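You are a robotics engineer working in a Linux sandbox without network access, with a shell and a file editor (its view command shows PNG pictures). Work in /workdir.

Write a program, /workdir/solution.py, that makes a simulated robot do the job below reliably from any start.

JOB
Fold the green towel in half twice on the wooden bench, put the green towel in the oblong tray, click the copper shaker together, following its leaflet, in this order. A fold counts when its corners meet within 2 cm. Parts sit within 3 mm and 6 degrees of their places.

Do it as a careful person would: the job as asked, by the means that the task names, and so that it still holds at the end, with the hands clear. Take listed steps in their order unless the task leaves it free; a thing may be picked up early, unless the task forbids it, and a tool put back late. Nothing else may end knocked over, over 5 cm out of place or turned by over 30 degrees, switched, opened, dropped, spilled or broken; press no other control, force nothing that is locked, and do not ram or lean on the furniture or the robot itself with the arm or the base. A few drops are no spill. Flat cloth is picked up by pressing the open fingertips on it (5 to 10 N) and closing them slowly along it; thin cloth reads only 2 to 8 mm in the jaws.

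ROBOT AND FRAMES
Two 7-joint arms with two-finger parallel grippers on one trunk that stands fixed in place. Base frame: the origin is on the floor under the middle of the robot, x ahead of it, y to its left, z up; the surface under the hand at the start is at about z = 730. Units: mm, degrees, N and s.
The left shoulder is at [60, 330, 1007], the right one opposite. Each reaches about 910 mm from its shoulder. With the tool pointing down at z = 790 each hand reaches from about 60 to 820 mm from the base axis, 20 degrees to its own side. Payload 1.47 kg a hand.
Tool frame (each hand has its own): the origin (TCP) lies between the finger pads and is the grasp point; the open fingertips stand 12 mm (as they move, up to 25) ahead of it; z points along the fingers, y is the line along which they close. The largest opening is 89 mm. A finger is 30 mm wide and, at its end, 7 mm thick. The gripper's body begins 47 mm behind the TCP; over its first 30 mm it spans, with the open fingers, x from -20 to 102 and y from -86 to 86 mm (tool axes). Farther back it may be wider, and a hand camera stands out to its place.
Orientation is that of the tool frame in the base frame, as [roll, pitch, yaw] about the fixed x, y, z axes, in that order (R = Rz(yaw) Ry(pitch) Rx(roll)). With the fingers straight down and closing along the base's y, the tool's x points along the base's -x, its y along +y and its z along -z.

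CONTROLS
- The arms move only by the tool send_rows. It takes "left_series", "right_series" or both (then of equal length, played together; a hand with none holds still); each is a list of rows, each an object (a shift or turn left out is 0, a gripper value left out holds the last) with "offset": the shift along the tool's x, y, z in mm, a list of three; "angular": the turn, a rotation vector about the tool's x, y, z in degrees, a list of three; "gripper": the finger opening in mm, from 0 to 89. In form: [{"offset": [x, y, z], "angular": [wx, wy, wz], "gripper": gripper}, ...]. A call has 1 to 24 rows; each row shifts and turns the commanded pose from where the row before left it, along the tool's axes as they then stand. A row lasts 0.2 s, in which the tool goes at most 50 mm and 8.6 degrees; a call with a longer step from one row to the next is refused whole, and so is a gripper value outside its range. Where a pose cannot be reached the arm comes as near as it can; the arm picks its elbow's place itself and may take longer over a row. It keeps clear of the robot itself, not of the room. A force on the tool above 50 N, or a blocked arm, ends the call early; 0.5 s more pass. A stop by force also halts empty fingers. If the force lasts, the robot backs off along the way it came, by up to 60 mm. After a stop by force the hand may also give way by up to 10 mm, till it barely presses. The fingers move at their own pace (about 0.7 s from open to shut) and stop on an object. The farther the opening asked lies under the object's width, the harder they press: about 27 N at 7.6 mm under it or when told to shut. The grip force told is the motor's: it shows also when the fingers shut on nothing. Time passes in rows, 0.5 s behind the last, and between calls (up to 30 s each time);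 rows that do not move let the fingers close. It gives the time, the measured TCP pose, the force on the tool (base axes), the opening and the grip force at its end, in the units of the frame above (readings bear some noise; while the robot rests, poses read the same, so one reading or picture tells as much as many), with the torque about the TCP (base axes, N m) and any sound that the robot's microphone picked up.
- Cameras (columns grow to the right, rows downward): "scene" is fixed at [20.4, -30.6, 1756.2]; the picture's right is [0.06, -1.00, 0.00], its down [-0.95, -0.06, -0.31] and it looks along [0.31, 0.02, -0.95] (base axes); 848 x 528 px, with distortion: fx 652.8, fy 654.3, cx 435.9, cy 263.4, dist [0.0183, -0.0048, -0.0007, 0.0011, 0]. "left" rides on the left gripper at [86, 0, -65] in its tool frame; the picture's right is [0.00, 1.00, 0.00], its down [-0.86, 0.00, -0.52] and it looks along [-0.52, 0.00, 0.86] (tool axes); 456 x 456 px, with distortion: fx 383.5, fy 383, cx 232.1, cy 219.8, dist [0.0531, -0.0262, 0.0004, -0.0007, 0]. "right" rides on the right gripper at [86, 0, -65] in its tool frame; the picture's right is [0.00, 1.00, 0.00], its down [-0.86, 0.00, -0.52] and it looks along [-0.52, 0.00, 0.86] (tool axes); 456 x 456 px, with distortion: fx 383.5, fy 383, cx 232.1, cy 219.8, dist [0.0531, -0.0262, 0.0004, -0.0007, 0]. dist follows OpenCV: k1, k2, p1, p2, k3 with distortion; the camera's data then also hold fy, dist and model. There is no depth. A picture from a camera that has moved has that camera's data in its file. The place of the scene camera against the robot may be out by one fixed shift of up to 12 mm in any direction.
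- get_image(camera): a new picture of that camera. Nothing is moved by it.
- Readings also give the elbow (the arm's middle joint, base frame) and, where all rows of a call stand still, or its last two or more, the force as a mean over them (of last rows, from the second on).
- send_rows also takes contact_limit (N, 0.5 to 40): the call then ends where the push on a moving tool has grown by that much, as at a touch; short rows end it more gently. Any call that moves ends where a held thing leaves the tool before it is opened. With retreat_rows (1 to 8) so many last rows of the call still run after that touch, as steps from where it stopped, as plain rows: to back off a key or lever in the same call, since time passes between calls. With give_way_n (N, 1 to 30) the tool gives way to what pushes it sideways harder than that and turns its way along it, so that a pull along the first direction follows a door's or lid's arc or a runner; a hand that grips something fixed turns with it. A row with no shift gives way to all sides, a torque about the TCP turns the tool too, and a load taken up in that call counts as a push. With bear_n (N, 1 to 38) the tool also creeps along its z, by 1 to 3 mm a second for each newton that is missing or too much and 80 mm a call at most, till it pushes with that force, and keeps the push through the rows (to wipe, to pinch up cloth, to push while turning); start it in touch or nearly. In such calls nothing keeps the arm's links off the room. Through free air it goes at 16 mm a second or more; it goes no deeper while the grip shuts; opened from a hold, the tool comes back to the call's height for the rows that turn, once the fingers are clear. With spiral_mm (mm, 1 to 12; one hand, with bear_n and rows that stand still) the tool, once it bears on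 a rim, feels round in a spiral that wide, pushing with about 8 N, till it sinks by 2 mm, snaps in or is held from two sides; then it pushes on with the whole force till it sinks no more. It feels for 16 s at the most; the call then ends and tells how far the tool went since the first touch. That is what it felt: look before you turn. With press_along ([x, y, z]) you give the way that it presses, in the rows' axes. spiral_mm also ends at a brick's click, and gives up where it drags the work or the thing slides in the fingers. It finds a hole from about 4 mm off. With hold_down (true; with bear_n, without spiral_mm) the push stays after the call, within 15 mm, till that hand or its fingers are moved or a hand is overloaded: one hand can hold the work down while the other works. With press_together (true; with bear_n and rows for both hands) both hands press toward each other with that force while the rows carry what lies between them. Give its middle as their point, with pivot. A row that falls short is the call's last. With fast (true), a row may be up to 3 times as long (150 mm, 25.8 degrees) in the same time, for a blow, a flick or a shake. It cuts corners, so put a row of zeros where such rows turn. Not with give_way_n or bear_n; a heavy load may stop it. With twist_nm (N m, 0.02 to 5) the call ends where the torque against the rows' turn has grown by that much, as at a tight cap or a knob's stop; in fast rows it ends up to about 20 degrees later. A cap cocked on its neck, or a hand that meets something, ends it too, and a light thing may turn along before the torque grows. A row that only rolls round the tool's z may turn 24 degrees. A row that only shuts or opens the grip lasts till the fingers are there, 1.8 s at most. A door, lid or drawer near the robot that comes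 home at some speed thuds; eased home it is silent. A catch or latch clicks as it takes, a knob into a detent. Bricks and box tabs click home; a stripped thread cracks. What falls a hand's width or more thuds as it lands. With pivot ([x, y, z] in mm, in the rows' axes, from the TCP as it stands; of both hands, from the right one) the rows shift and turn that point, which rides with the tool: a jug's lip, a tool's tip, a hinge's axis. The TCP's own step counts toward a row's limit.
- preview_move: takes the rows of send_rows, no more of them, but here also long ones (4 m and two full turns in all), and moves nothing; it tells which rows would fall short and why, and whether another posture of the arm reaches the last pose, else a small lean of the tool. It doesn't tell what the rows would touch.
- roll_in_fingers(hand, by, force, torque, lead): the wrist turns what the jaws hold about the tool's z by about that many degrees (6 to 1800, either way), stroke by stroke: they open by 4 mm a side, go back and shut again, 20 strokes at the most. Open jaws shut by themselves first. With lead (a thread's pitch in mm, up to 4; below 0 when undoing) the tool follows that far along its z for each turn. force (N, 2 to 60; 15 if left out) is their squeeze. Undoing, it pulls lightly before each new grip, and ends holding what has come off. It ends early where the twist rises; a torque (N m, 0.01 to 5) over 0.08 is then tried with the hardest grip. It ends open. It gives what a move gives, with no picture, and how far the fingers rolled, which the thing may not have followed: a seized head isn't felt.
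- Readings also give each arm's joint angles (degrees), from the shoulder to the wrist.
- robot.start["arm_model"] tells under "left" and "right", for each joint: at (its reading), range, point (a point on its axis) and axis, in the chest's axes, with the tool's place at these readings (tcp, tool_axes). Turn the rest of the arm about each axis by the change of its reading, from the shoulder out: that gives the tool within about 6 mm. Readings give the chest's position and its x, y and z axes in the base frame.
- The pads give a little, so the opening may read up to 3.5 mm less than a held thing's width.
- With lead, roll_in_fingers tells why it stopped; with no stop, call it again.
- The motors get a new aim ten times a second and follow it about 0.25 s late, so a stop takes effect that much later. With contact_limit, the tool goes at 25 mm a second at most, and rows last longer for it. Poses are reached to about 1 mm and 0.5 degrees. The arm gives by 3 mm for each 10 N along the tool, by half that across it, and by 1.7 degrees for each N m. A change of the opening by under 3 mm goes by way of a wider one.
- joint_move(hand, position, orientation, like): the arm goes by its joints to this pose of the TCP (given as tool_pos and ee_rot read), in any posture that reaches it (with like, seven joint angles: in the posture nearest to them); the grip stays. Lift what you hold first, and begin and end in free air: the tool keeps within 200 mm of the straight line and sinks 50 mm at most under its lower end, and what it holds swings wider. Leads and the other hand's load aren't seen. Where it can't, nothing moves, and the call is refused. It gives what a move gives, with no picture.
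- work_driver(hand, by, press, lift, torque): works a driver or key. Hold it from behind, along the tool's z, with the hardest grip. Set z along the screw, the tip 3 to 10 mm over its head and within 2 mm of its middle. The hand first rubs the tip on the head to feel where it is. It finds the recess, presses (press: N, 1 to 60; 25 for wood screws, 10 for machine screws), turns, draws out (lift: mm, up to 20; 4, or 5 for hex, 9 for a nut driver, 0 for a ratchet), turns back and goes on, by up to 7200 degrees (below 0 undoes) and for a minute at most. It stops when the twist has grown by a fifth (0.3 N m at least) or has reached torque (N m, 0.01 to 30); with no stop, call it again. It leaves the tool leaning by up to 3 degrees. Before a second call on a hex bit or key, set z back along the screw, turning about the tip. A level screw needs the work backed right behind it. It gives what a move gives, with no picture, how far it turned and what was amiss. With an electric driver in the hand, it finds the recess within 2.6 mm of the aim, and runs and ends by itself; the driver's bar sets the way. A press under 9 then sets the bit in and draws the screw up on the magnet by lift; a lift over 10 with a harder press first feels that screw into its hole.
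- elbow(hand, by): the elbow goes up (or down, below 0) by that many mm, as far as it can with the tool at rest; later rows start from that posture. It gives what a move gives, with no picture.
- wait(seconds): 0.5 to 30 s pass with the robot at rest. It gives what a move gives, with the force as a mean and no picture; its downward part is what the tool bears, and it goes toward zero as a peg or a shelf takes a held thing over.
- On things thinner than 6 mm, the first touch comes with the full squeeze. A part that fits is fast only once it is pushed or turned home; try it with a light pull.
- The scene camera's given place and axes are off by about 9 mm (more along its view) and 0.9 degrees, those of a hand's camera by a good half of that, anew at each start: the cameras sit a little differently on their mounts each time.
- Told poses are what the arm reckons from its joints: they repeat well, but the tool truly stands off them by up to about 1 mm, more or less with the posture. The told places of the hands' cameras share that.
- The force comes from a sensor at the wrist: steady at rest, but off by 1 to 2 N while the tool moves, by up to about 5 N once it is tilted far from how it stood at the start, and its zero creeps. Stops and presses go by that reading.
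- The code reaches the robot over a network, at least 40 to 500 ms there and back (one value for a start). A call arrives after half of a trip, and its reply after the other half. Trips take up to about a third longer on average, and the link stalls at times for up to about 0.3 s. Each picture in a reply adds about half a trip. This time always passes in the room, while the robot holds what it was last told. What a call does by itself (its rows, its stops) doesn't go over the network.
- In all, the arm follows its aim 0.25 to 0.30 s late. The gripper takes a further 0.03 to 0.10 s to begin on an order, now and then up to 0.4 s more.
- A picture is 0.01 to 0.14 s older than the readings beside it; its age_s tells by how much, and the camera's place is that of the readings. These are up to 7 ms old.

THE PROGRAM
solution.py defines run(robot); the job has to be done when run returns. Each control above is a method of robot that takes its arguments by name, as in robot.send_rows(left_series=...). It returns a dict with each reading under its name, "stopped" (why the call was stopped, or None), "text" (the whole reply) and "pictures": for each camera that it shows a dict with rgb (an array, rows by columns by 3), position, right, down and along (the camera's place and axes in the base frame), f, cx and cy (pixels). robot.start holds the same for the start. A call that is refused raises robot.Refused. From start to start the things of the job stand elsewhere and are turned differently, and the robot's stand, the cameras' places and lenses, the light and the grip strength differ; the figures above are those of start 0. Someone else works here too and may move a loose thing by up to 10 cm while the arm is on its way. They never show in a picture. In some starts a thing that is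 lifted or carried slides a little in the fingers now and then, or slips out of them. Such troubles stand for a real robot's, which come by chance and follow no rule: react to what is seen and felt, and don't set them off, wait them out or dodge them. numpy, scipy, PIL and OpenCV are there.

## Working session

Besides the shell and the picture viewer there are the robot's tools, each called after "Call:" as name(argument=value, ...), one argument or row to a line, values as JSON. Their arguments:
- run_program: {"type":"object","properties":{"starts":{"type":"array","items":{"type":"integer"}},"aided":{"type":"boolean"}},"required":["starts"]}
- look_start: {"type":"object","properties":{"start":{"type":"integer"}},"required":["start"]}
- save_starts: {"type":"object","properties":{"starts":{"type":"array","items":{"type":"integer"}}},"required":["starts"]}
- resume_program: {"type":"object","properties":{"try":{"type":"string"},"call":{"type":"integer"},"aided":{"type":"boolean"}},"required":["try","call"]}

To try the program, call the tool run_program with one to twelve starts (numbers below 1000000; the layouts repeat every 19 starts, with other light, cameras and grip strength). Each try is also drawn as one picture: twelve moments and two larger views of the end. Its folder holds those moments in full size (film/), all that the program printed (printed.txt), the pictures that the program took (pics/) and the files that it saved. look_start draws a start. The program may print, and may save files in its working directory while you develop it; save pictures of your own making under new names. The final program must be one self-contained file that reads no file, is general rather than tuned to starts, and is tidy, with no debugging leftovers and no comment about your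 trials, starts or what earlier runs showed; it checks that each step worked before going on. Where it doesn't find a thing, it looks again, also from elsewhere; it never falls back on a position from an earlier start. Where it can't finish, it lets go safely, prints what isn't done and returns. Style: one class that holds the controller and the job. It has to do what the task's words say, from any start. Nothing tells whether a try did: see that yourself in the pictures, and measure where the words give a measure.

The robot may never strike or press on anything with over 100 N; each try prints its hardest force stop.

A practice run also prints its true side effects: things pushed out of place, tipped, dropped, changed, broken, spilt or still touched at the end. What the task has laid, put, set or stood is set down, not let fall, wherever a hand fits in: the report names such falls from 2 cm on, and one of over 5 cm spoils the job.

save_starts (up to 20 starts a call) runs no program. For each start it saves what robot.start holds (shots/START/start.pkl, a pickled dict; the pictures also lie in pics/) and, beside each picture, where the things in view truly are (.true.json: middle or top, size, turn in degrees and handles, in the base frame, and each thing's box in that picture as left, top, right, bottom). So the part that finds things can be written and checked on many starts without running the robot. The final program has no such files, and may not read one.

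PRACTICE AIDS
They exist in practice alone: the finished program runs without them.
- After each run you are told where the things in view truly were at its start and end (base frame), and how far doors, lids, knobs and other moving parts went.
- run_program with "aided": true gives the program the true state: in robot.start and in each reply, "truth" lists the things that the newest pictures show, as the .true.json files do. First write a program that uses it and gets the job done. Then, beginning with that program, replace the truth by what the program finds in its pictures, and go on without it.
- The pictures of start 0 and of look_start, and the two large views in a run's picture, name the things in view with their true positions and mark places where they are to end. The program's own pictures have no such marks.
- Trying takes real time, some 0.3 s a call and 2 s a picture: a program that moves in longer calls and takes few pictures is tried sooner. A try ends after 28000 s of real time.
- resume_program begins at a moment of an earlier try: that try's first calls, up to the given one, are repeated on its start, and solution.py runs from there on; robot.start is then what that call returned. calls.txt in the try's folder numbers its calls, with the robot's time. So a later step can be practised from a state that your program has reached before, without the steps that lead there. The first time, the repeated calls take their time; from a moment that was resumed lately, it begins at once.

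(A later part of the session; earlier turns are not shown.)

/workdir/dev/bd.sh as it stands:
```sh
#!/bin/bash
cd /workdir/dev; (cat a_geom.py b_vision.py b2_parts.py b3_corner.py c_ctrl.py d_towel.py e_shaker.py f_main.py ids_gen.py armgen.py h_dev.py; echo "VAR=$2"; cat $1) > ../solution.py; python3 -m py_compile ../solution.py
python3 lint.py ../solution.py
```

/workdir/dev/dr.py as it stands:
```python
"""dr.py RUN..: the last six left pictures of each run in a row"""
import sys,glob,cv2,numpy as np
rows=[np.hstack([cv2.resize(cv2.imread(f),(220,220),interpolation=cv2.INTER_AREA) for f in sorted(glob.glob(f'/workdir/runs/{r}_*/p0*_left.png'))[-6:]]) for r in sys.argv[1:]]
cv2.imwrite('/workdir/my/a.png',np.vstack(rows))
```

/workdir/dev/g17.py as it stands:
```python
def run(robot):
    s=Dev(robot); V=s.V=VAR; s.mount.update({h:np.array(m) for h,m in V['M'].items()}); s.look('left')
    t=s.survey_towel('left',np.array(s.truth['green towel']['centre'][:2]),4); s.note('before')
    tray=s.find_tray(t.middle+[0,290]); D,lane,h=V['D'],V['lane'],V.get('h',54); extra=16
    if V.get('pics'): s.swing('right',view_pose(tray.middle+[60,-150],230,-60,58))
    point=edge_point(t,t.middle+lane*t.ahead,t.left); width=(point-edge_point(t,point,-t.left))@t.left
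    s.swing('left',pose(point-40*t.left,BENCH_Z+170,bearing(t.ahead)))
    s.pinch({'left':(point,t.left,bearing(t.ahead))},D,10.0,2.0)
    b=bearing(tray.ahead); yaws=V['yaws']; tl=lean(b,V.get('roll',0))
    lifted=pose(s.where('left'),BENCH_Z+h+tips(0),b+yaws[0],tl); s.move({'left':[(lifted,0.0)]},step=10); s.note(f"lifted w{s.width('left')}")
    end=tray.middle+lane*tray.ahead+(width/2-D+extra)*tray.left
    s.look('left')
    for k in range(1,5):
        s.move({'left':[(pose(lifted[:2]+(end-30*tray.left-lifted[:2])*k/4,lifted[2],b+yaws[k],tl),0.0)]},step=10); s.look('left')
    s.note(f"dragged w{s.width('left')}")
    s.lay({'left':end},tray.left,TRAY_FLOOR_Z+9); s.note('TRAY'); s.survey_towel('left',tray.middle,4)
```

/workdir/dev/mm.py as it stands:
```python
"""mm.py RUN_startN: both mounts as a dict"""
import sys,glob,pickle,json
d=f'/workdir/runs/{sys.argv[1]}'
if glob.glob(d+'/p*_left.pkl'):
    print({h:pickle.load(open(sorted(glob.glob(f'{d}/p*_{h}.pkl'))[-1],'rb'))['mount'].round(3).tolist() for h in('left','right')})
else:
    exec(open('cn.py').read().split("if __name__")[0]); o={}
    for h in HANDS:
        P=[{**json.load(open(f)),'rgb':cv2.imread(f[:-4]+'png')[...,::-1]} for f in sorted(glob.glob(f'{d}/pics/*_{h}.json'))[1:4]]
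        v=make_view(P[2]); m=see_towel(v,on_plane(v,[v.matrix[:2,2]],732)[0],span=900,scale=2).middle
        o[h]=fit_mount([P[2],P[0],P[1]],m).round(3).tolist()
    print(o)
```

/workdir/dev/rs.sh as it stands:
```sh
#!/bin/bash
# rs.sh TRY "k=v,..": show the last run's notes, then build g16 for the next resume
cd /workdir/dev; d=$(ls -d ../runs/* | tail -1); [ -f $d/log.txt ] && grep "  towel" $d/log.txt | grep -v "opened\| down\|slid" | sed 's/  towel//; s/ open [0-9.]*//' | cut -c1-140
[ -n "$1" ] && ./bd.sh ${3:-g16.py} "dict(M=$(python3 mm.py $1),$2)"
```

View /workdir/my/a.png

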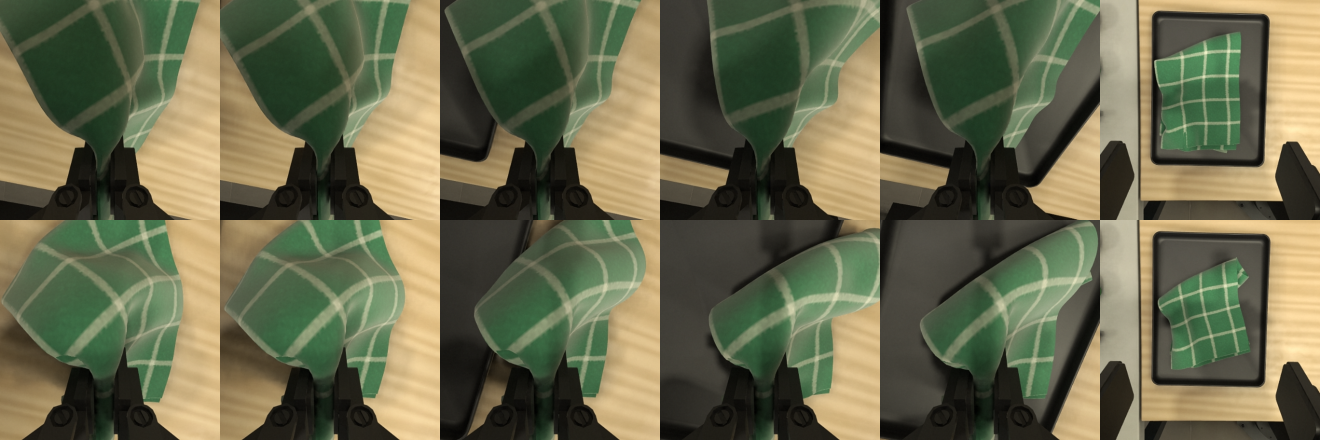

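```bash
cd /workdir/dev; for r in 070 072; do grep "  towel" ../runs/${r}_*/log.txt | sed 's/  towel//; s/ open [0-9.]*//; s/top [0-9]*//' | cut -c1-120; done; for s in 47 38; do grep "  towel" ../runs/069_start$s/log.txt | sed -n '/FOLD2/,/TRAY/p' | sed 's/  towel//; s/ open [0-9.]*//; s/top [0-9]*//' | cut -c1-120 | tail -6; done
```

```text
 before NL [406, 17, 731] FL-NL [-1, -7, 1] NR-NL [0, -9, 7] FR-NR [-5, -1, -4]  span 12 11
 pinched w[9.2] NL [407, 20, 731] FL-NL [-1, -8, 1] NR-NL [2, -16, 7] FR-NR [-6, 1, -5]  span 18 16
 lifted w5.7 NL [412, 27, 731] FL-NL [0, -8, 1] NR-NL [6, -14, 5] FR-NR [-7, 0, -1]  span 16 15
 dragged w5.7 NL [407, 306, 735] FL-NL [-4, -4, 1] NR-NL [4, -10, 5] FR-NR [-9, 1, -1]  span 12 11
 down NL [414, 310, 735] FL-NL [-3, -3, 2] NR-NL [4, -6, 7] FR-NR [-7, -1, -4]  span 10 8
 opened NL [414, 312, 735] FL-NL [-3, -3, 2] NR-NL [5, -6, 7] FR-NR [-8, -1, -4]  span 10 9
 TRAY NL [414, 312, 735] FL-NL [-3, -3, 2] NR-NL [5, -6, 7] FR-NR [-8, -1, -4]  span 10 9
 before NL [406, 17, 731] FL-NL [-1, -7, 1] NR-NL [0, -9, 7] FR-NR [-5, -1, -4]  span 12 11
 pinched w[8.1] NL [411, 14, 731] FL-NL [-1, -7, 2] NR-NL [2, -13, 7] FR-NR [-6, 0, -5]  span 15 14
 lifted w6.8 NL [401, 60, 731] FL-NL [-2, -10, 1] NR-NL [7, -21, 1] FR-NR [-7, 2, -1]  span 22 22
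 dragged w6.8 NL [398, 345, 735] FL-NL [-5, -7, 2] NR-NL [10, -25, 0] FR-NR [-10, 3, 1]  span 27 27
 down NL [397, 345, 735] FL-NL [-5, -6, 2] NR-NL [13, -29, 5] FR-NR [-12, 6, -5]  span 32 32
 opened NL [397, 345, 735] FL-NL [-5, -7, 2] NR-NL [13, -31, 5] FR-NR [-12, 7, -4]  span 34 34
 TRAY NL [397, 345, 735] FL-NL [-5, -7, 2] NR-NL [13, -31, 5] FR-NR [-12, 7, -4]  span 34 34
 slid ((100.0, -62.0)) NL [456, 60, 731] FL-NL [-8, 3, 4] NR-NL [-3, -4, 7] FR-NR [-2, -3, -4]  span 10 10
 pinched w[7.3] NL [459, 57, 731] FL-NL [-9, 3, 3] NR-NL [-3, -6, 7] FR-NR [-3, -3, -5]  span 12 12
 lifted w5.0 NL [464, 63, 731] FL-NL [-8, 6, 3] NR-NL [-1, 0, 6] FR-NR [-2, -4, -3]  span 11 11
 down NL [481, 331, 735] FL-NL [-8, 16, 3] NR-NL [-1, 16, 6] FR-NR [1, -8, -3]  span 18 18
 opened NL [481, 331, 735] FL-NL [-8, 16, 3] NR-NL [6, 17, 9] FR-NR [-7, -9, -6]  span 20 18
 TRAY NL [481, 331, 735] FL-NL [-8, 16, 3] NR-NL [6, 17, 9] FR-NR [-7, -9, -6]  span 20 18
 slid ((59.0, -54.0)) NL [273, 22, 731] FL-NL [0, -7, 1] NR-NL [3, -1, 11] FR-NR [-5, -6, -8]  span 12 8
 pinched w[8.7] NL [277, 22, 731] FL-NL [0, -11, 1] NR-NL [5, -8, 12] FR-NR [-7, -4, -8]  span 15 12
 lifted w4.7 NL [276, 27, 731] FL-NL [1, -10, 1] NR-NL [9, -7, 5] FR-NR [-9, -5, -2]  span 12 12
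 down NL [274, 307, 735] FL-NL [-5, 4, 1] NR-NL [11, 9, 9] FR-NR [-12, -6, -6]  span 19 17
 opened NL [274, 307, 735] FL-NL [-5, 4, 1] NR-NL [11, 9, 9] FR-NR [-14, -7, -6]  span 19 17
 TRAY NL [274, 307, 735] FL-NL [-5, 4, 1] NR-NL [11, 9, 9] FR-NR [-14, -7, -6]  span 19 17
```

```bash
cd /workdir/dev && ./rs.sh 069_start43 "D=66,lane=-17,yaws=[12]*5,h=56" g17.py | tail -0
```

```text
(no output)
```

Call:
resume_program(
  try="069_start43",
  call=90,
  aided=true,
)

```text
start 43: the program ran to its end; ended at 246 s after 26 calls; force stops 0; side effects: none; picture: runs/074_start43/film.png
truly, at the start (base frame, mm): green towel middle [517.0, 37.0, 731.0], its own corners [[670.0, 255.0, 731.0], [370.0, 252.0, 731.0], [370.0, -171.0, 731.0], [670.0, -168.0, 732.0]], 100% lying open; wooden bench top [599.0, -251.0, 730.0], turned 90.0 degrees; tray top [504.0, 363.0, 734.0], turned -89.0 degrees; shaker boot middle [503.0, -258.0, 739.0], turned 57.0 degrees; shaker tin middle [540.0, -371.0, 774.0], turned 102.0 degrees; strainer middle [405.0, -259.0, 737.0], turned -152.0 degrees; shaker dome middle [603.0, -280.0, 751.0], turned 75.0 degrees; shaker cap middle [369.0, -358.0, 739.0], turned -136.0 degrees; blue box inner wall middle [478.0, -451.0, 731.0], turned to 0.0 degrees (shut 90.0, open 0.0); blue box wall top middle [478.0, -478.0, 731.0], turned to -0.0 degrees (shut 90.0, open 0.0); blue box front wall middle [478.0, -505.0, 731.0], turned to -0.0 degrees (shut 90.0, open 0.0); blue box right front ear middle [363.0, -504.0, 731.0], turned to -0.0 degrees (shut 90.0, open 0.0); blue box left front ear middle [594.0, -504.0, 731.0], turned to -0.0 degrees (shut 90.0, open 0.0); brandy middle [662.0, -429.0, 739.0], turned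 -90.0 degrees; shaker leaflet middle [783.0, -135.0, 863.0], turned -86.0 degrees; blue box middle [478.0, -616.0, 731.0], turned -180.0 degrees
truly, at the end (base frame, mm): green towel middle [506.0, 375.0, 744.0], its own corners [[413.0, 306.0, 737.0], [415.0, 308.0, 735.0], [417.0, 305.0, 741.0], [410.0, 303.0, 738.0]], 23% lying open; wooden bench top [599.0, -251.0, 730.0], turned 90.0 degrees; tray top [505.0, 370.0, 734.0], turned -91.0 degrees; shaker boot middle [503.0, -258.0, 739.0], turned 57.0 degrees; shaker tin middle [540.0, -371.0, 774.0], turned 102.0 degrees; strainer middle [405.0, -259.0, 737.0], turned -152.0 degrees; shaker dome middle [603.0, -280.0, 751.0], turned 75.0 degrees; shaker cap middle [369.0, -358.0, 739.0], turned -136.0 degrees; oblong tray middle [505.0, 370.0, 740.0], turned -91.0 degrees; ring handle middle [455.0, 580.0, 760.0], turned 90.0 degrees; green shot cup middle [540.0, 580.0, 758.0], turned 90.0 degrees; blue box right front ear middle [363.0, -504.0, 731.0], turned to -0.0 degrees (shut 90.0, open 0.0); yellow shot cup middle [620.0, 580.0, 758.0], turned 90.0 degrees; blue box right side middle [363.0, -616.0, 731.0], turned to 0.0 degrees (shut 90.0, open 0.0); blue box wall top middle [478.0, -478.0, 731.0], turned to -0.0 degrees (shut 90.0, open 0.0); blue box inner wall middle [478.0, -451.0, 731.0], turned to 0.0 degrees (shut 90.0, open 0.0)
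truly, parts that move: blue box inner wall turns from 90 (shut) to 0 (open) degrees: 0 at the start, 0 to 0 on the way, 0 at the end; blue box wall top turns from 90 (shut) to 0 (open) degrees: -0 at the start, -0 to -0 on the way, -0 at the end; blue box front wall turns from 90 (shut) to 0 (open) degrees: -0 at the start, -0 to -0 on the way, -0 at the end; blue box right front ear turns from 90 (shut) to 0 (open) degrees: -0 at the start, -0 to -0 on the way, -0 at the end; blue box left front ear turns from 90 (shut) to 0 (open) degrees: -0 at the start, -0 to -0 on the way, -0 at the end; blue box right side turns from 90 (shut) to 0 (open) degrees: 0 at the start, 0 to 0 on the way, 0 at the end
```

```bash
cd /workdir/dev && ./rs.sh 069_start41 "D=66,lane=-17,yaws=[12]*5,h=56" g17.py | sed -n '1p;3p;$p'
```

```text
 before NL [406, 17, 731] FL-NL [-1, -7, 1] NR-NL [0, -9, 7] FR-NR [-5, -1, -4] top 749 span 12 11
 lifted w11.6 NL [412, 27, 731] FL-NL [-1, -7, 2] NR-NL [2, -11, 5] FR-NR [-6, -1, -1] top 813 span 13 13
 TRAY NL [415, 308, 735] FL-NL [-2, -2, 2] NR-NL [2, -3, 6] FR-NR [-7, -2, -3] top 779 span 8 7
```

Call:
resume_program(
  try="069_start41",
  call=94,
  aided=true,
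)

```text
start 41: the program ran to its end; ended at 239 s after 26 calls; force stops 0; side effects: none; picture: runs/075_start41/film.png
truly, at the start (base frame, mm): green towel middle [616.0, -54.0, 731.0], its own corners [[773.0, 161.0, 731.0], [473.0, 163.0, 731.0], [466.0, -259.0, 731.0], [765.0, -261.0, 732.0]], 100% lying open; wooden bench top [699.0, -351.0, 730.0], turned 90.0 degrees; tray top [644.0, 275.0, 734.0], turned -91.0 degrees; shaker boot middle [608.0, -368.0, 739.0], turned -37.0 degrees; shaker tin middle [679.0, -459.0, 774.0], turned 104.0 degrees; strainer middle [471.0, -418.0, 737.0], turned 136.0 degrees; shaker dome middle [703.0, -372.0, 751.0], turned 80.0 degrees; shaker cap middle [550.0, -462.0, 739.0], turned 114.0 degrees; blue box right front ear middle [462.0, -604.0, 731.0], turned to -0.0 degrees (shut 90.0, open 0.0); blue box inner wall middle [578.0, -551.0, 731.0], turned to 0.0 degrees (shut 90.0, open 0.0); blue box wall top middle [578.0, -578.0, 731.0], turned to -0.0 degrees (shut 90.0, open 0.0); blue box front wall middle [578.0, -606.0, 731.0], turned to -0.0 degrees (shut 90.0, open 0.0)
truly, at the end (base frame, mm): green towel middle [649.0, 280.0, 744.0], its own corners [[553.0, 213.0, 736.0], [552.0, 215.0, 735.0], [559.0, 212.0, 742.0], [552.0, 209.0, 737.0]], 22% lying open; wooden bench top [699.0, -351.0, 730.0], turned 90.0 degrees; tray top [644.0, 275.0, 734.0], turned -91.0 degrees; shaker boot middle [608.0, -368.0, 739.0], turned -37.0 degrees; shaker tin middle [679.0, -459.0, 774.0], turned 104.0 degrees; strainer middle [471.0, -418.0, 737.0], turned 136.0 degrees; shaker dome middle [703.0, -372.0, 751.0], turned 80.0 degrees; shaker cap middle [550.0, -462.0, 739.0], turned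 114.0 degrees; oblong tray middle [644.0, 275.0, 740.0], turned -91.0 degrees; green shot cup middle [640.0, 480.0, 758.0], turned 90.0 degrees; ring handle middle [555.0, 480.0, 760.0], turned 90.0 degrees; yellow shot cup middle [720.0, 480.0, 758.0], turned 90.0 degrees; blue shot cup middle [640.0, 555.0, 758.0], turned 90.0 degrees; red shot cup middle [720.0, 555.0, 758.0], turned 90.0 degrees; blue box right front ear middle [462.0, -604.0, 731.0], turned to -0.0 degrees (shut 90.0, open 0.0); blue box inner wall middle [578.0, -551.0, 731.0], turned to 0.0 degrees (shut 90.0, open 0.0)
truly, parts that move: blue box right front ear turns from 90 (shut) to 0 (open) degrees: -0 at the start, -0 to -0 on the way, -0 at the end; blue box inner wall turns from 90 (shut) to 0 (open) degrees: 0 at the start, 0 to 0 on the way, 0 at the end; blue box wall top turns from 90 (shut) to 0 (open) degrees: -0 at the start, -0 to -0 on the way, -0 at the end; blue box front wall turns from 90 (shut) to 0 (open) degrees: -0 at the start, -0 to -0 on the way, -0 at the end; blue box right side turns from 90 (shut) to 0 (open) degrees: 0 at the start, 0 to 0 on the way, 0 at the end; blue box left front ear turns from 90 (shut) to 0 (open) degrees: -0 at the start, -0 to -0 on the way, -0 at the end
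```

```bash
cd /workdir/dev && ./rs.sh 062_start116 "D=66,lane=-17,yaws=[12]*5,h=56" g17.py | sed -n '1p;3p;$p'
```

```text
 before NL [546, -84, 731] FL-NL [4, -3, 1] NR-NL [5, -5, 8] FR-NR [-4, -1, -6] top 762 span 11 7
 lifted w6.5 NL [550, -76, 731] FL-NL [3, -5, 1] NR-NL [6, -8, 5] FR-NR [-5, -2, -2] top 815 span 11 10
 TRAY NL [552, 215, 735] FL-NL [1, -2, 1] NR-NL [7, -3, 7] FR-NR [-7, -3, -5] top 787 span 10 8
```

Call:
resume_program(
  try="062_start116",
  call=94,
  aided=true,
)

```text
start 116: the program ran to its end; ended at 221 s after 25 calls; force stops 0; side effects: none; picture: runs/076_start116/film.png
truly, at the start (base frame, mm): green towel middle [505.0, 29.0, 731.0], its own corners [[663.0, 244.0, 731.0], [362.0, 247.0, 731.0], [354.0, -176.0, 731.0], [654.0, -179.0, 732.0]], 100% lying open; wooden bench top [599.0, -251.0, 730.0], turned 90.0 degrees; tray top [499.0, 364.0, 734.0], turned -93.0 degrees; shaker boot middle [463.0, -249.0, 739.0], turned -140.0 degrees; shaker tin middle [456.0, -364.0, 774.0], turned 99.0 degrees; strainer middle [349.0, -268.0, 737.0], turned 23.0 degrees; shaker dome middle [591.0, -318.0, 751.0], turned -44.0 degrees; shaker cap middle [616.0, -224.0, 739.0], turned 118.0 degrees; blue box inner wall middle [478.0, -451.0, 731.0], turned to 0.0 degrees (shut 90.0, open 0.0); blue box wall top middle [478.0, -478.0, 731.0], turned to -0.0 degrees (shut 90.0, open 0.0); blue box right front ear middle [363.0, -504.0, 731.0], turned to -0.0 degrees (shut 90.0, open 0.0); blue box front wall middle [478.0, -505.0, 731.0], turned to -0.0 degrees (shut 90.0, open 0.0); shaker leaflet middle [781.0, -152.0, 863.0], turned -90.0 degrees; oblong tray middle [499.0, 364.0, 740.0], turned -93.0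 degrees; brandy middle [662.0, -429.0, 739.0], turned -90.0 degrees; blue box left front ear middle [594.0, -504.0, 731.0], turned to -0.0 degrees (shut 90.0, open 0.0)
truly, at the end (base frame, mm): green towel middle [496.0, 369.0, 742.0], its own corners [[385.0, 328.0, 737.0], [394.0, 298.0, 735.0], [402.0, 305.0, 746.0], [393.0, 308.0, 736.0]], 25% lying open; wooden bench top [599.0, -251.0, 730.0], turned 90.0 degrees; tray top [499.0, 364.0, 734.0], turned -93.0 degrees; shaker boot middle [463.0, -249.0, 739.0], turned -140.0 degrees; shaker tin middle [456.0, -364.0, 774.0], turned 99.0 degrees; strainer middle [349.0, -268.0, 737.0], turned 23.0 degrees; shaker dome middle [591.0, -318.0, 751.0], turned -44.0 degrees; shaker cap middle [616.0, -224.0, 739.0], turned 118.0 degrees; oblong tray middle [499.0, 364.0, 740.0], turned -93.0 degrees; ring handle middle [455.0, 580.0, 760.0], turned 90.0 degrees; green shot cup middle [540.0, 580.0, 758.0], turned 90.0 degrees; blue box right front ear middle [363.0, -504.0, 731.0], turned to -0.0 degrees (shut 90.0, open 0.0); yellow shot cup middle [620.0, 580.0, 758.0], turned 90.0 degrees; blue box right side middle [363.0, -616.0, 731.0], turned to 0.0 degrees (shut 90.0, open 0.0); blue box wall top middle [478.0, -478.0, 731.0], turned to -0.0 degrees (shut 90.0, open 0.0); blue box inner wall middle [478.0, -451.0, 731.0], turned to 0.0 degrees (shut 90.0, open 0.0)
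truly, parts that move: blue box inner wall turns from 90 (shut) to 0 (open) degrees: 0 at the start, 0 to 0 on the way, 0 at the end; blue box wall top turns from 90 (shut) to 0 (open) degrees: -0 at the start, -0 to -0 on the way, -0 at the end; blue box right front ear turns from 90 (shut) to 0 (open) degrees: -0 at the start, -0 to -0 on the way, -0 at the end; blue box front wall turns from 90 (shut) to 0 (open) degrees: -0 at the start, -0 to -0 on the way, -0 at the end; blue box left front ear turns from 90 (shut) to 0 (open) degrees: -0 at the start, -0 to -0 on the way, -0 at the end; blue box right side turns from 90 (shut) to 0 (open) degrees: 0 at the start, 0 to 0 on the way, 0 at the end
```

```bash
cd /workdir/dev && ./rs.sh 069_start47 "D=66,lane=-17,yaws=[12]*5,h=56" g17.py | sed -n '1p;3p;$p'
```

```text
 before NL [388, 16, 731] FL-NL [-4, -2, 2] NR-NL [5, -15, 7] FR-NR [-4, -2, -7] top 751 span 17 17
 lifted w3.9 NL [383, 35, 731] FL-NL [-3, 9, 4] NR-NL [7, -14, 3] FR-NR [-5, 2, -3] top 827 span 25 25
 TRAY NL [394, 298, 735] FL-NL [-9, 30, 2] NR-NL [8, 7, 11] FR-NR [-9, 3, -10] top 785 span 31 31
```

Call:
resume_program(
  try="069_start47",
  call=91,
  aided=true,
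)

```text
start 47: the program ran to its end; ended at 232 s after 26 calls; force stops 0; side effects: none; picture: runs/077_start47/film.png
truly, at the start (base frame, mm): green towel middle [534.0, 84.0, 731.0], its own corners [[697.0, 295.0, 731.0], [397.0, 305.0, 731.0], [378.0, -117.0, 731.0], [678.0, -127.0, 732.0]], 100% lying open; wooden bench top [649.0, -201.0, 730.0], turned 90.0 degrees; tray top [559.0, 409.0, 734.0], turned -90.0 degrees; shaker boot middle [574.0, -214.0, 739.0], turned 88.0 degrees; shaker tin middle [545.0, -310.0, 774.0], turned -145.0 degrees; strainer middle [430.0, -239.0, 737.0], turned 93.0 degrees; shaker dome middle [692.0, -240.0, 751.0], turned 143.0 degrees; shaker cap middle [414.0, -318.0, 739.0], turned 138.0 degrees; blue box inner wall middle [528.0, -401.0, 731.0], turned to 0.0 degrees (shut 90.0, open 0.0); blue box wall top middle [528.0, -428.0, 731.0], turned to -0.0 degrees (shut 90.0, open 0.0); blue box front wall middle [528.0, -455.0, 731.0], turned to -0.0 degrees (shut 90.0, open 0.0); blue box right front ear middle [413.0, -454.0, 731.0], turned to -0.0 degrees (shut 90.0, open 0.0); blue box left front ear middle [644.0, -454.0, 731.0], turned to -0.0 degrees (shut 90.0, open 0.0); brandy middle [712.0, -379.0, 739.0], turned -90.0 degrees; curacao middle [712.0, -484.0, 739.0], turned -90.0 degrees; blue box middle [528.0, -566.0, 731.0], turned -180.0 degrees
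truly, at the end (base frame, mm): green towel middle [563.0, 419.0, 742.0], its own corners [[462.0, 355.0, 738.0], [476.0, 332.0, 735.0], [467.0, 352.0, 741.0], [466.0, 347.0, 739.0]], 25% lying open; wooden bench top [649.0, -201.0, 730.0], turned 90.0 degrees; tray top [560.0, 413.0, 734.0], turned -92.0 degrees; shaker boot middle [574.0, -214.0, 739.0], turned 88.0 degrees; shaker tin middle [545.0, -310.0, 774.0], turned -145.0 degrees; strainer middle [430.0, -239.0, 737.0], turned 93.0 degrees; shaker dome middle [692.0, -240.0, 751.0], turned 143.0 degrees; shaker cap middle [414.0, -318.0, 739.0], turned 138.0 degrees; oblong tray middle [560.0, 413.0, 740.0], turned -92.0 degrees; ring handle middle [505.0, 630.0, 760.0], turned 90.0 degrees; green shot cup middle [590.0, 630.0, 758.0], turned 90.0 degrees; blue box right front ear middle [413.0, -454.0, 731.0], turned to -0.0 degrees (shut 90.0, open 0.0); yellow shot cup middle [670.0, 630.0, 758.0], turned 90.0 degrees; blue box right side middle [413.0, -566.0, 731.0], turned to 0.0 degrees (shut 90.0, open 0.0); blue shot cup middle [590.0, 705.0, 758.0], turned 90.0 degrees; blue box front wall middle [528.0, -455.0, 731.0], turned to -0.0 degrees (shut 90.0, open 0.0)
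truly, parts that move: blue box inner wall turns from 90 (shut) to 0 (open) degrees: 0 at the start, 0 to 0 on the way, 0 at the end; blue box wall top turns from 90 (shut) to 0 (open) degrees: -0 at the start, -0 to -0 on the way, -0 at the end; blue box front wall turns from 90 (shut) to 0 (open) degrees: -0 at the start, -0 to -0 on the way, -0 at the end; blue box right front ear turns from 90 (shut) to 0 (open) degrees: -0 at the start, -0 to -0 on the way, -0 at the end; blue box left front ear turns from 90 (shut) to 0 (open) degrees: -0 at the start, -0 to -0 on the way, -0 at the end; blue box right side turns from 90 (shut) to 0 (open) degrees: 0 at the start, 0 to 0 on the way, 0 at the end; blue box right back ear turns from 90 (shut) to 0 (open) degrees: 0 at the start, 0 to 0 on the way, 0 at the end; blue box back wall turns from 90 (shut) to 0 (open) degrees: -0 at the start, -0 to -0 on the way, -0 at the end
```

```bash
cd /workdir/dev && ./rs.sh | sed -n '1p;3p;$p'; python3 dr.py 074 075 076 077
```

```text
 before NL [456, 60, 731] FL-NL [-8, 3, 4] NR-NL [-3, -4, 7] FR-NR [-2, -3, -4] top 754 span 10 10
 lifted w4.3 NL [464, 63, 731] FL-NL [-10, 7, 2] NR-NL [-3, 0, 4] FR-NR [-3, -3, -2] top 819 span 12 12
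 TRAY NL [476, 332, 735] FL-NL [-14, 23, 3] NR-NL [-9, 20, 6] FR-NR [-1, -5, -2] top 779 span 27 27
```

View /workdir/my/a.png

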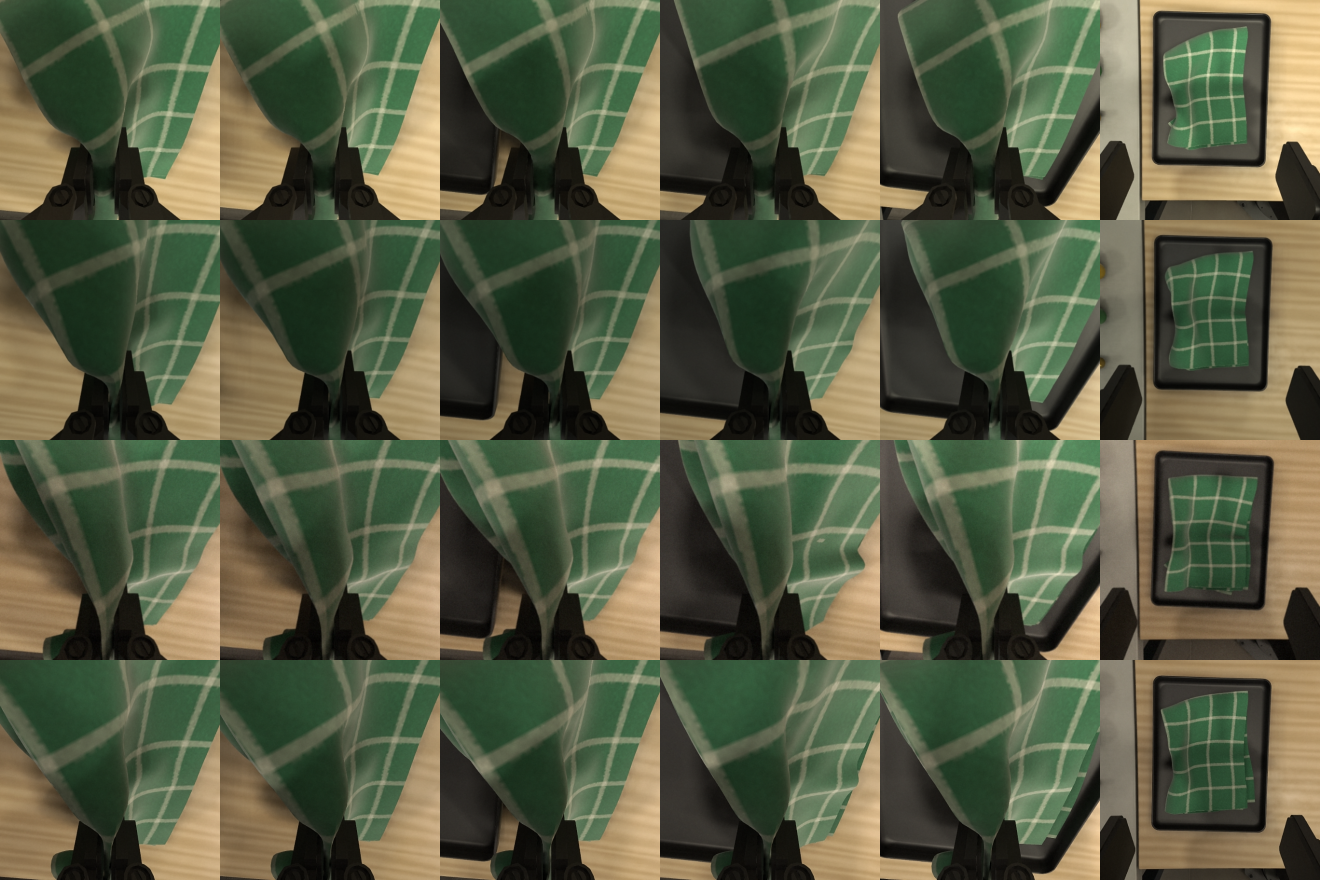

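```bash
cd /workdir/dev; sed -i "s/tl=lean(b,V.get('roll',0))/tl=lean(b,V.get('roll',0))+lean(b+yaws[0]+90,V.get('pitch',0))/" g17.py; sed -i "s/},D,10.0,2.0)/},D,V.get('F',10.0),V.get('T',2.0))/" g17.py; ./rs.sh 069_start43 "D=66,lane=-30,yaws=[20]*5,h=46,pitch=25" g17.py | tail -0
```

```text
(no output)
```

Call:
resume_program(
  try="069_start43",
  call=90,
  aided=true,
)

```text
start 43: the program ran to its end; ended at 246 s after 26 calls; force stops 0; side effects: none; picture: runs/078_start43/film.png
truly, at the start (base frame, mm): green towel middle [517.0, 37.0, 731.0], its own corners [[670.0, 255.0, 731.0], [370.0, 252.0, 731.0], [370.0, -171.0, 731.0], [670.0, -168.0, 732.0]], 100% lying open; wooden bench top [599.0, -251.0, 730.0], turned 90.0 degrees; tray top [504.0, 363.0, 734.0], turned -89.0 degrees; shaker boot middle [503.0, -258.0, 739.0], turned 57.0 degrees; shaker tin middle [540.0, -371.0, 774.0], turned 102.0 degrees; strainer middle [405.0, -259.0, 737.0], turned -152.0 degrees; shaker dome middle [603.0, -280.0, 751.0], turned 75.0 degrees; shaker cap middle [369.0, -358.0, 739.0], turned -136.0 degrees; blue box inner wall middle [478.0, -451.0, 731.0], turned to 0.0 degrees (shut 90.0, open 0.0); blue box wall top middle [478.0, -478.0, 731.0], turned to -0.0 degrees (shut 90.0, open 0.0); blue box front wall middle [478.0, -505.0, 731.0], turned to -0.0 degrees (shut 90.0, open 0.0); blue box right front ear middle [363.0, -504.0, 731.0], turned to -0.0 degrees (shut 90.0, open 0.0); blue box left front ear middle [594.0, -504.0, 731.0], turned to -0.0 degrees (shut 90.0, open 0.0); brandy middle [662.0, -429.0, 739.0], turned -90.0 degrees; shaker leaflet middle [783.0, -135.0, 863.0], turned -86.0 degrees; blue box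 middle [478.0, -616.0, 731.0], turned -180.0 degrees
truly, at the end (base frame, mm): green towel middle [504.0, 375.0, 744.0], its own corners [[414.0, 305.0, 737.0], [419.0, 306.0, 735.0], [425.0, 305.0, 741.0], [413.0, 303.0, 738.0]], 22% lying open; wooden bench top [599.0, -251.0, 730.0], turned 90.0 degrees; tray top [505.0, 370.0, 734.0], turned -91.0 degrees; shaker boot middle [503.0, -258.0, 739.0], turned 57.0 degrees; shaker tin middle [540.0, -371.0, 774.0], turned 102.0 degrees; strainer middle [405.0, -259.0, 737.0], turned -152.0 degrees; shaker dome middle [603.0, -280.0, 751.0], turned 75.0 degrees; shaker cap middle [369.0, -358.0, 739.0], turned -136.0 degrees; oblong tray middle [505.0, 370.0, 740.0], turned -91.0 degrees; ring handle middle [455.0, 580.0, 760.0], turned 90.0 degrees; green shot cup middle [540.0, 580.0, 758.0], turned 90.0 degrees; blue box right front ear middle [363.0, -504.0, 731.0], turned to -0.0 degrees (shut 90.0, open 0.0); yellow shot cup middle [620.0, 580.0, 758.0], turned 90.0 degrees; blue box right side middle [363.0, -616.0, 731.0], turned to 0.0 degrees (shut 90.0, open 0.0); blue box wall top middle [478.0, -478.0, 731.0], turned to -0.0 degrees (shut 90.0, open 0.0); blue box inner wall middle [478.0, -451.0, 731.0], turned to 0.0 degrees (shut 90.0, open 0.0)
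truly, parts that move: blue box inner wall turns from 90 (shut) to 0 (open) degrees: 0 at the start, 0 to 0 on the way, 0 at the end; blue box wall top turns from 90 (shut) to 0 (open) degrees: -0 at the start, -0 to -0 on the way, -0 at the end; blue box front wall turns from 90 (shut) to 0 (open) degrees: -0 at the start, -0 to -0 on the way, -0 at the end; blue box right front ear turns from 90 (shut) to 0 (open) degrees: -0 at the start, -0 to -0 on the way, -0 at the end; blue box left front ear turns from 90 (shut) to 0 (open) degrees: -0 at the start, -0 to -0 on the way, -0 at the end; blue box right side turns from 90 (shut) to 0 (open) degrees: 0 at the start, 0 to 0 on the way, 0 at the end
```

```bash
cd /workdir/dev && ./rs.sh 069_start47 "D=66,lane=-17,yaws=[12]*5,h=46,T=4.5" g17.py | sed -n '1,3p;$p'
```

```text
 before NL [406, 17, 731] FL-NL [-1, -7, 1] NR-NL [0, -9, 7] FR-NR [-5, -1, -4] top 749 span 12 11
 pinched w[10.8] NL [410, 13, 731] FL-NL [-1, -7, 1] NR-NL [2, -13, 7] FR-NR [-6, 0, -5] top 769 span 15 14
 lifted w10.8 NL [411, 30, 731] FL-NL [-1, -7, 2] NR-NL [2, -9, 5] FR-NR [-5, -1, -1] top 819 span 11 10
 TRAY NL [419, 306, 735] FL-NL [-5, -1, 2] NR-NL [6, -1, 6] FR-NR [-12, -2, -3] top 777 span 13 12
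```

Call:
resume_program(
  try="069_start47",
  call=91,
  aided=true,
)

```text
start 47: the program ran to its end; ended at 229 s after 26 calls; force stops 0; side effects: none; picture: runs/079_start47/film.png
truly, at the start (base frame, mm): green towel middle [534.0, 84.0, 731.0], its own corners [[697.0, 295.0, 731.0], [397.0, 305.0, 731.0], [378.0, -117.0, 731.0], [678.0, -127.0, 732.0]], 100% lying open; wooden bench top [649.0, -201.0, 730.0], turned 90.0 degrees; tray top [559.0, 409.0, 734.0], turned -90.0 degrees; shaker boot middle [574.0, -214.0, 739.0], turned 88.0 degrees; shaker tin middle [545.0, -310.0, 774.0], turned -145.0 degrees; strainer middle [430.0, -239.0, 737.0], turned 93.0 degrees; shaker dome middle [692.0, -240.0, 751.0], turned 143.0 degrees; shaker cap middle [414.0, -318.0, 739.0], turned 138.0 degrees; blue box inner wall middle [528.0, -401.0, 731.0], turned to 0.0 degrees (shut 90.0, open 0.0); blue box wall top middle [528.0, -428.0, 731.0], turned to -0.0 degrees (shut 90.0, open 0.0); blue box front wall middle [528.0, -455.0, 731.0], turned to -0.0 degrees (shut 90.0, open 0.0); blue box right front ear middle [413.0, -454.0, 731.0], turned to -0.0 degrees (shut 90.0, open 0.0); blue box left front ear middle [644.0, -454.0, 731.0], turned to -0.0 degrees (shut 90.0, open 0.0); brandy middle [712.0, -379.0, 739.0], turned -90.0 degrees; curacao middle [712.0, -484.0, 739.0], turned -90.0 degrees; blue box middle [528.0, -566.0, 731.0], turned -180.0 degrees
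truly, at the end (base frame, mm): green towel middle [558.0, 405.0, 741.0], its own corners [[453.0, 345.0, 737.0], [467.0, 325.0, 735.0], [461.0, 344.0, 742.0], [457.0, 336.0, 738.0]], 26% lying open; wooden bench top [649.0, -201.0, 730.0], turned 90.0 degrees; tray top [560.0, 413.0, 734.0], turned -92.0 degrees; shaker boot middle [574.0, -214.0, 739.0], turned 88.0 degrees; shaker tin middle [545.0, -310.0, 774.0], turned -145.0 degrees; strainer middle [430.0, -239.0, 737.0], turned 93.0 degrees; shaker dome middle [692.0, -240.0, 751.0], turned 143.0 degrees; shaker cap middle [414.0, -318.0, 739.0], turned 138.0 degrees; oblong tray middle [560.0, 413.0, 740.0], turned -92.0 degrees; ring handle middle [505.0, 630.0, 760.0], turned 90.0 degrees; green shot cup middle [590.0, 630.0, 758.0], turned 90.0 degrees; blue box right front ear middle [413.0, -454.0, 731.0], turned to -0.0 degrees (shut 90.0, open 0.0); yellow shot cup middle [670.0, 630.0, 758.0], turned 90.0 degrees; blue box right side middle [413.0, -566.0, 731.0], turned to 0.0 degrees (shut 90.0, open 0.0); blue shot cup middle [590.0, 705.0, 758.0], turned 90.0 degrees; blue box front wall middle [528.0, -455.0, 731.0], turned to -0.0 degrees (shut 90.0, open 0.0)
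truly, parts that move: blue box inner wall turns from 90 (shut) to 0 (open) degrees: 0 at the start, 0 to 0 on the way, 0 at the end; blue box wall top turns from 90 (shut) to 0 (open) degrees: -0 at the start, -0 to -0 on the way, -0 at the end; blue box front wall turns from 90 (shut) to 0 (open) degrees: -0 at the start, -0 to -0 on the way, -0 at the end; blue box right front ear turns from 90 (shut) to 0 (open) degrees: -0 at the start, -0 to -0 on the way, -0 at the end; blue box left front ear turns from 90 (shut) to 0 (open) degrees: -0 at the start, -0 to -0 on the way, -0 at the end; blue box right side turns from 90 (shut) to 0 (open) degrees: 0 at the start, 0 to 0 on the way, 0 at the end; blue box right back ear turns from 90 (shut) to 0 (open) degrees: 0 at the start, 0 to 0 on the way, 0 at the end
```

```bash
cd /workdir/dev && ./rs.sh 069_start47 "D=80,lane=-17,yaws=[12]*5,h=46" g17.py | sed -n '1,3p;$p'
```

```text
 before NL [456, 60, 731] FL-NL [-8, 3, 4] NR-NL [-3, -4, 7] FR-NR [-2, -3, -4] top 754 span 10 10
 pinched w[11.6] NL [459, 49, 731] FL-NL [-8, 3, 3] NR-NL [-3, -4, 7] FR-NR [-3, -4, -4] top 779 span 11 11
 lifted w10.9 NL [460, 48, 731] FL-NL [-9, 3, 3] NR-NL [-3, -3, 6] FR-NR [-3, -5, -3] top 813 span 11 11
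 TRAY NL [467, 325, 735] FL-NL [-14, 20, 2] NR-NL [-6, 19, 7] FR-NR [-4, -8, -4] top 768 span 24 24
```

Call:
resume_program(
  try="069_start47",
  call=91,
  aided=true,
)

```text
start 47: the program ran to its end; ended at 231 s after 26 calls; force stops 0; side effects: none; picture: runs/080_start47/film.png
truly, at the start (base frame, mm): green towel middle [534.0, 84.0, 731.0], its own corners [[697.0, 295.0, 731.0], [397.0, 305.0, 731.0], [378.0, -117.0, 731.0], [678.0, -127.0, 732.0]], 100% lying open; wooden bench top [649.0, -201.0, 730.0], turned 90.0 degrees; tray top [559.0, 409.0, 734.0], turned -90.0 degrees; shaker boot middle [574.0, -214.0, 739.0], turned 88.0 degrees; shaker tin middle [545.0, -310.0, 774.0], turned -145.0 degrees; strainer middle [430.0, -239.0, 737.0], turned 93.0 degrees; shaker dome middle [692.0, -240.0, 751.0], turned 143.0 degrees; shaker cap middle [414.0, -318.0, 739.0], turned 138.0 degrees; blue box inner wall middle [528.0, -401.0, 731.0], turned to 0.0 degrees (shut 90.0, open 0.0); blue box wall top middle [528.0, -428.0, 731.0], turned to -0.0 degrees (shut 90.0, open 0.0); blue box front wall middle [528.0, -455.0, 731.0], turned to -0.0 degrees (shut 90.0, open 0.0); blue box right front ear middle [413.0, -454.0, 731.0], turned to -0.0 degrees (shut 90.0, open 0.0); blue box left front ear middle [644.0, -454.0, 731.0], turned to -0.0 degrees (shut 90.0, open 0.0); brandy middle [712.0, -379.0, 739.0], turned -90.0 degrees; curacao middle [712.0, -484.0, 739.0], turned -90.0 degrees; blue box middle [528.0, -566.0, 731.0], turned -180.0 degrees
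truly, at the end (base frame, mm): green towel middle [562.0, 407.0, 744.0], its own corners [[465.0, 337.0, 738.0], [475.0, 332.0, 735.0], [470.0, 346.0, 743.0], [467.0, 333.0, 738.0]], 23% lying open; wooden bench top [649.0, -201.0, 730.0], turned 90.0 degrees; tray top [560.0, 413.0, 734.0], turned -92.0 degrees; shaker boot middle [574.0, -214.0, 739.0], turned 88.0 degrees; shaker tin middle [545.0, -310.0, 774.0], turned -145.0 degrees; strainer middle [430.0, -239.0, 737.0], turned 93.0 degrees; shaker dome middle [692.0, -240.0, 751.0], turned 143.0 degrees; shaker cap middle [414.0, -318.0, 739.0], turned 138.0 degrees; oblong tray middle [560.0, 413.0, 740.0], turned -92.0 degrees; ring handle middle [505.0, 630.0, 760.0], turned 90.0 degrees; green shot cup middle [590.0, 630.0, 758.0], turned 90.0 degrees; blue box right front ear middle [413.0, -454.0, 731.0], turned to -0.0 degrees (shut 90.0, open 0.0); yellow shot cup middle [670.0, 630.0, 758.0], turned 90.0 degrees; blue box right side middle [413.0, -566.0, 731.0], turned to 0.0 degrees (shut 90.0, open 0.0); blue shot cup middle [590.0, 705.0, 758.0], turned 90.0 degrees; blue box front wall middle [528.0, -455.0, 731.0], turned to -0.0 degrees (shut 90.0, open 0.0)
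truly, parts that move: blue box inner wall turns from 90 (shut) to 0 (open) degrees: 0 at the start, 0 to 0 on the way, 0 at the end; blue box wall top turns from 90 (shut) to 0 (open) degrees: -0 at the start, -0 to -0 on the way, -0 at the end; blue box front wall turns from 90 (shut) to 0 (open) degrees: -0 at the start, -0 to -0 on the way, -0 at the end; blue box right front ear turns from 90 (shut) to 0 (open) degrees: -0 at the start, -0 to -0 on the way, -0 at the end; blue box left front ear turns from 90 (shut) to 0 (open) degrees: -0 at the start, -0 to -0 on the way, -0 at the end; blue box right side turns from 90 (shut) to 0 (open) degrees: 0 at the start, 0 to 0 on the way, 0 at the end; blue box right back ear turns from 90 (shut) to 0 (open) degrees: 0 at the start, 0 to 0 on the way, 0 at the end
```

```bash
cd /workdir/dev && ./rs.sh | sed -n '1,3p;$p'; python3 dr.py 078 079 080; for r in 074 075 076 077 079 080; do grep -E "^#[0-9]* \[(touch<pinch|pinch<run)\] B" ../runs/${r}_*/log.txt | sed -E 's/ J\[[^]]*\]//; s/t=[0-9.]*//'; done
```

```text
 before NL [456, 60, 731] FL-NL [-8, 3, 4] NR-NL [-3, -4, 7] FR-NR [-2, -3, -4] top 754 span 10 10
 pinched w[11.6] NL [467, 53, 731] FL-NL [-8, 2, 3] NR-NL [-4, -6, 7] FR-NR [-2, -4, -5] top 772 span 12 12
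 lifted w11.2 NL [465, 50, 731] FL-NL [-8, 2, 2] NR-NL [-3, -1, 5] FR-NR [-2, -8, -3] top 809 span 11 11
 TRAY NL [475, 332, 735] FL-NL [-10, 5, 3] NR-NL [-5, 14, 8] FR-NR [-3, -13, -5] top 775 span 17 15
#9 [touch<pinch] B  l [485.8, 128.4, 749.1] [2, -2, 0] F[-2.8, 1.5, 10.3] w73.2 g3.4 M[-0.02, 0.03, -0.01]
#10 [pinch<run] B  l [489.4, 93.8, 757.6] [2, -2, 0] F[-0.4, 2.3, 9.8] w11.6 g27.4 M[-0.04, -0.03, -0.01]
#9 [touch<pinch] B  l [631.0, 29.4, 749.7] [4, -2, 0] F[-2.9, 0.9, 9.5] w73.2 g3.5 M[0.11, 0.01, 0.03]
#10 [pinch<run] B  l [636.6, -4.5, 758.0] [4, -2, 0] F[-0.2, 3.2, 10.9] w7.2 g15.7 M[-0.09, 0.04, 0.0]
#8 [touch<pinch] B  l [478.1, 124.0, 749.1] [0, -2, 0] F[-2.6, 1.0, 10.4] w73.5 g3.4 M[0.07, 0.09, 0.04]
#9 [pinch<run] B  l [479.7, 87.0, 758.5] [0, -2, 0] F[1.6, -0.1, 7.2] w3.9 g24.4 M[-0.08, 0.05, -0.01]
#9 [touch<pinch] B  l [538.6, 174.8, 748.4] [0, -2, 0] F[-4.1, 0.7, 10.4] w72.9 g3.3 M[0.0, 0.08, 0.05]
#10 [pinch<run] B  l [541.6, 140.3, 756.9] [0, -2, -1] F[0.4, 3.1, 9.8] w5.9 g11.5 M[-0.11, 0.09, -0.01]
#9 [touch<pinch] B  l [538.8, 179.9, 748.6] [1, -4, 0] F[-4.3, 3.4, 9.7] w73.3 g4.1 M[0.32, 0.13, 0.13]
#10 [pinch<run] B  l [541.7, 142.3, 756.5] [0, -5, -1] F[-0.4, 2.9, 10.2] w11.6 g24.9 M[-0.14, 0.09, -0.02]
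#9 [touch<pinch] B  l [537.9, 168.0, 743.6] [0, -2, 0] F[-2.6, 1.3, 9.6] w87.1 g4.3 M[0.07, 0.07, 0.04]
#10 [pinch<run] B  l [540.8, 125.4, 757.2] [0, -2, 0] F[0.4, 2.5, 9.2] w11.6 g26.8 M[-0.15, 0.05, -0.02]
```

View /workdir/my/a.png

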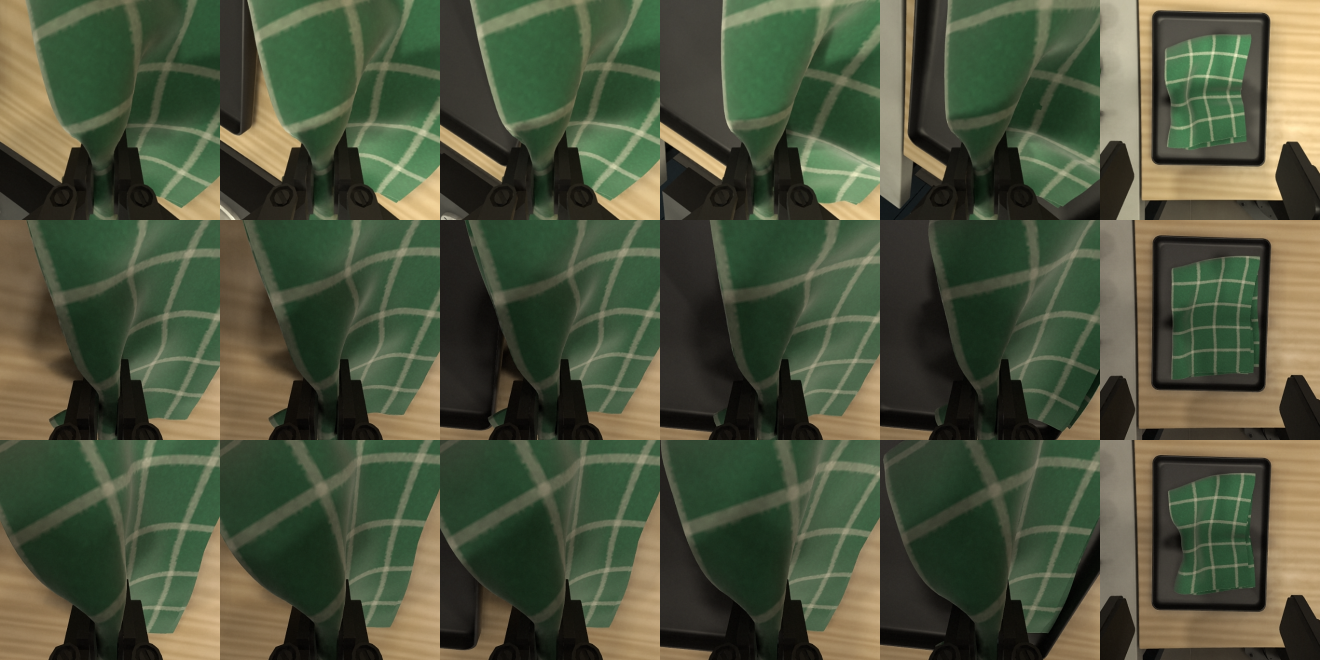

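```bash
cd /workdir/dev; ./rs.sh 062_start116 "D=80,lane=-24,yaws=[16]*5,h=46,pitch=25" g17.py | tail -0
```

```text
(no output)
```

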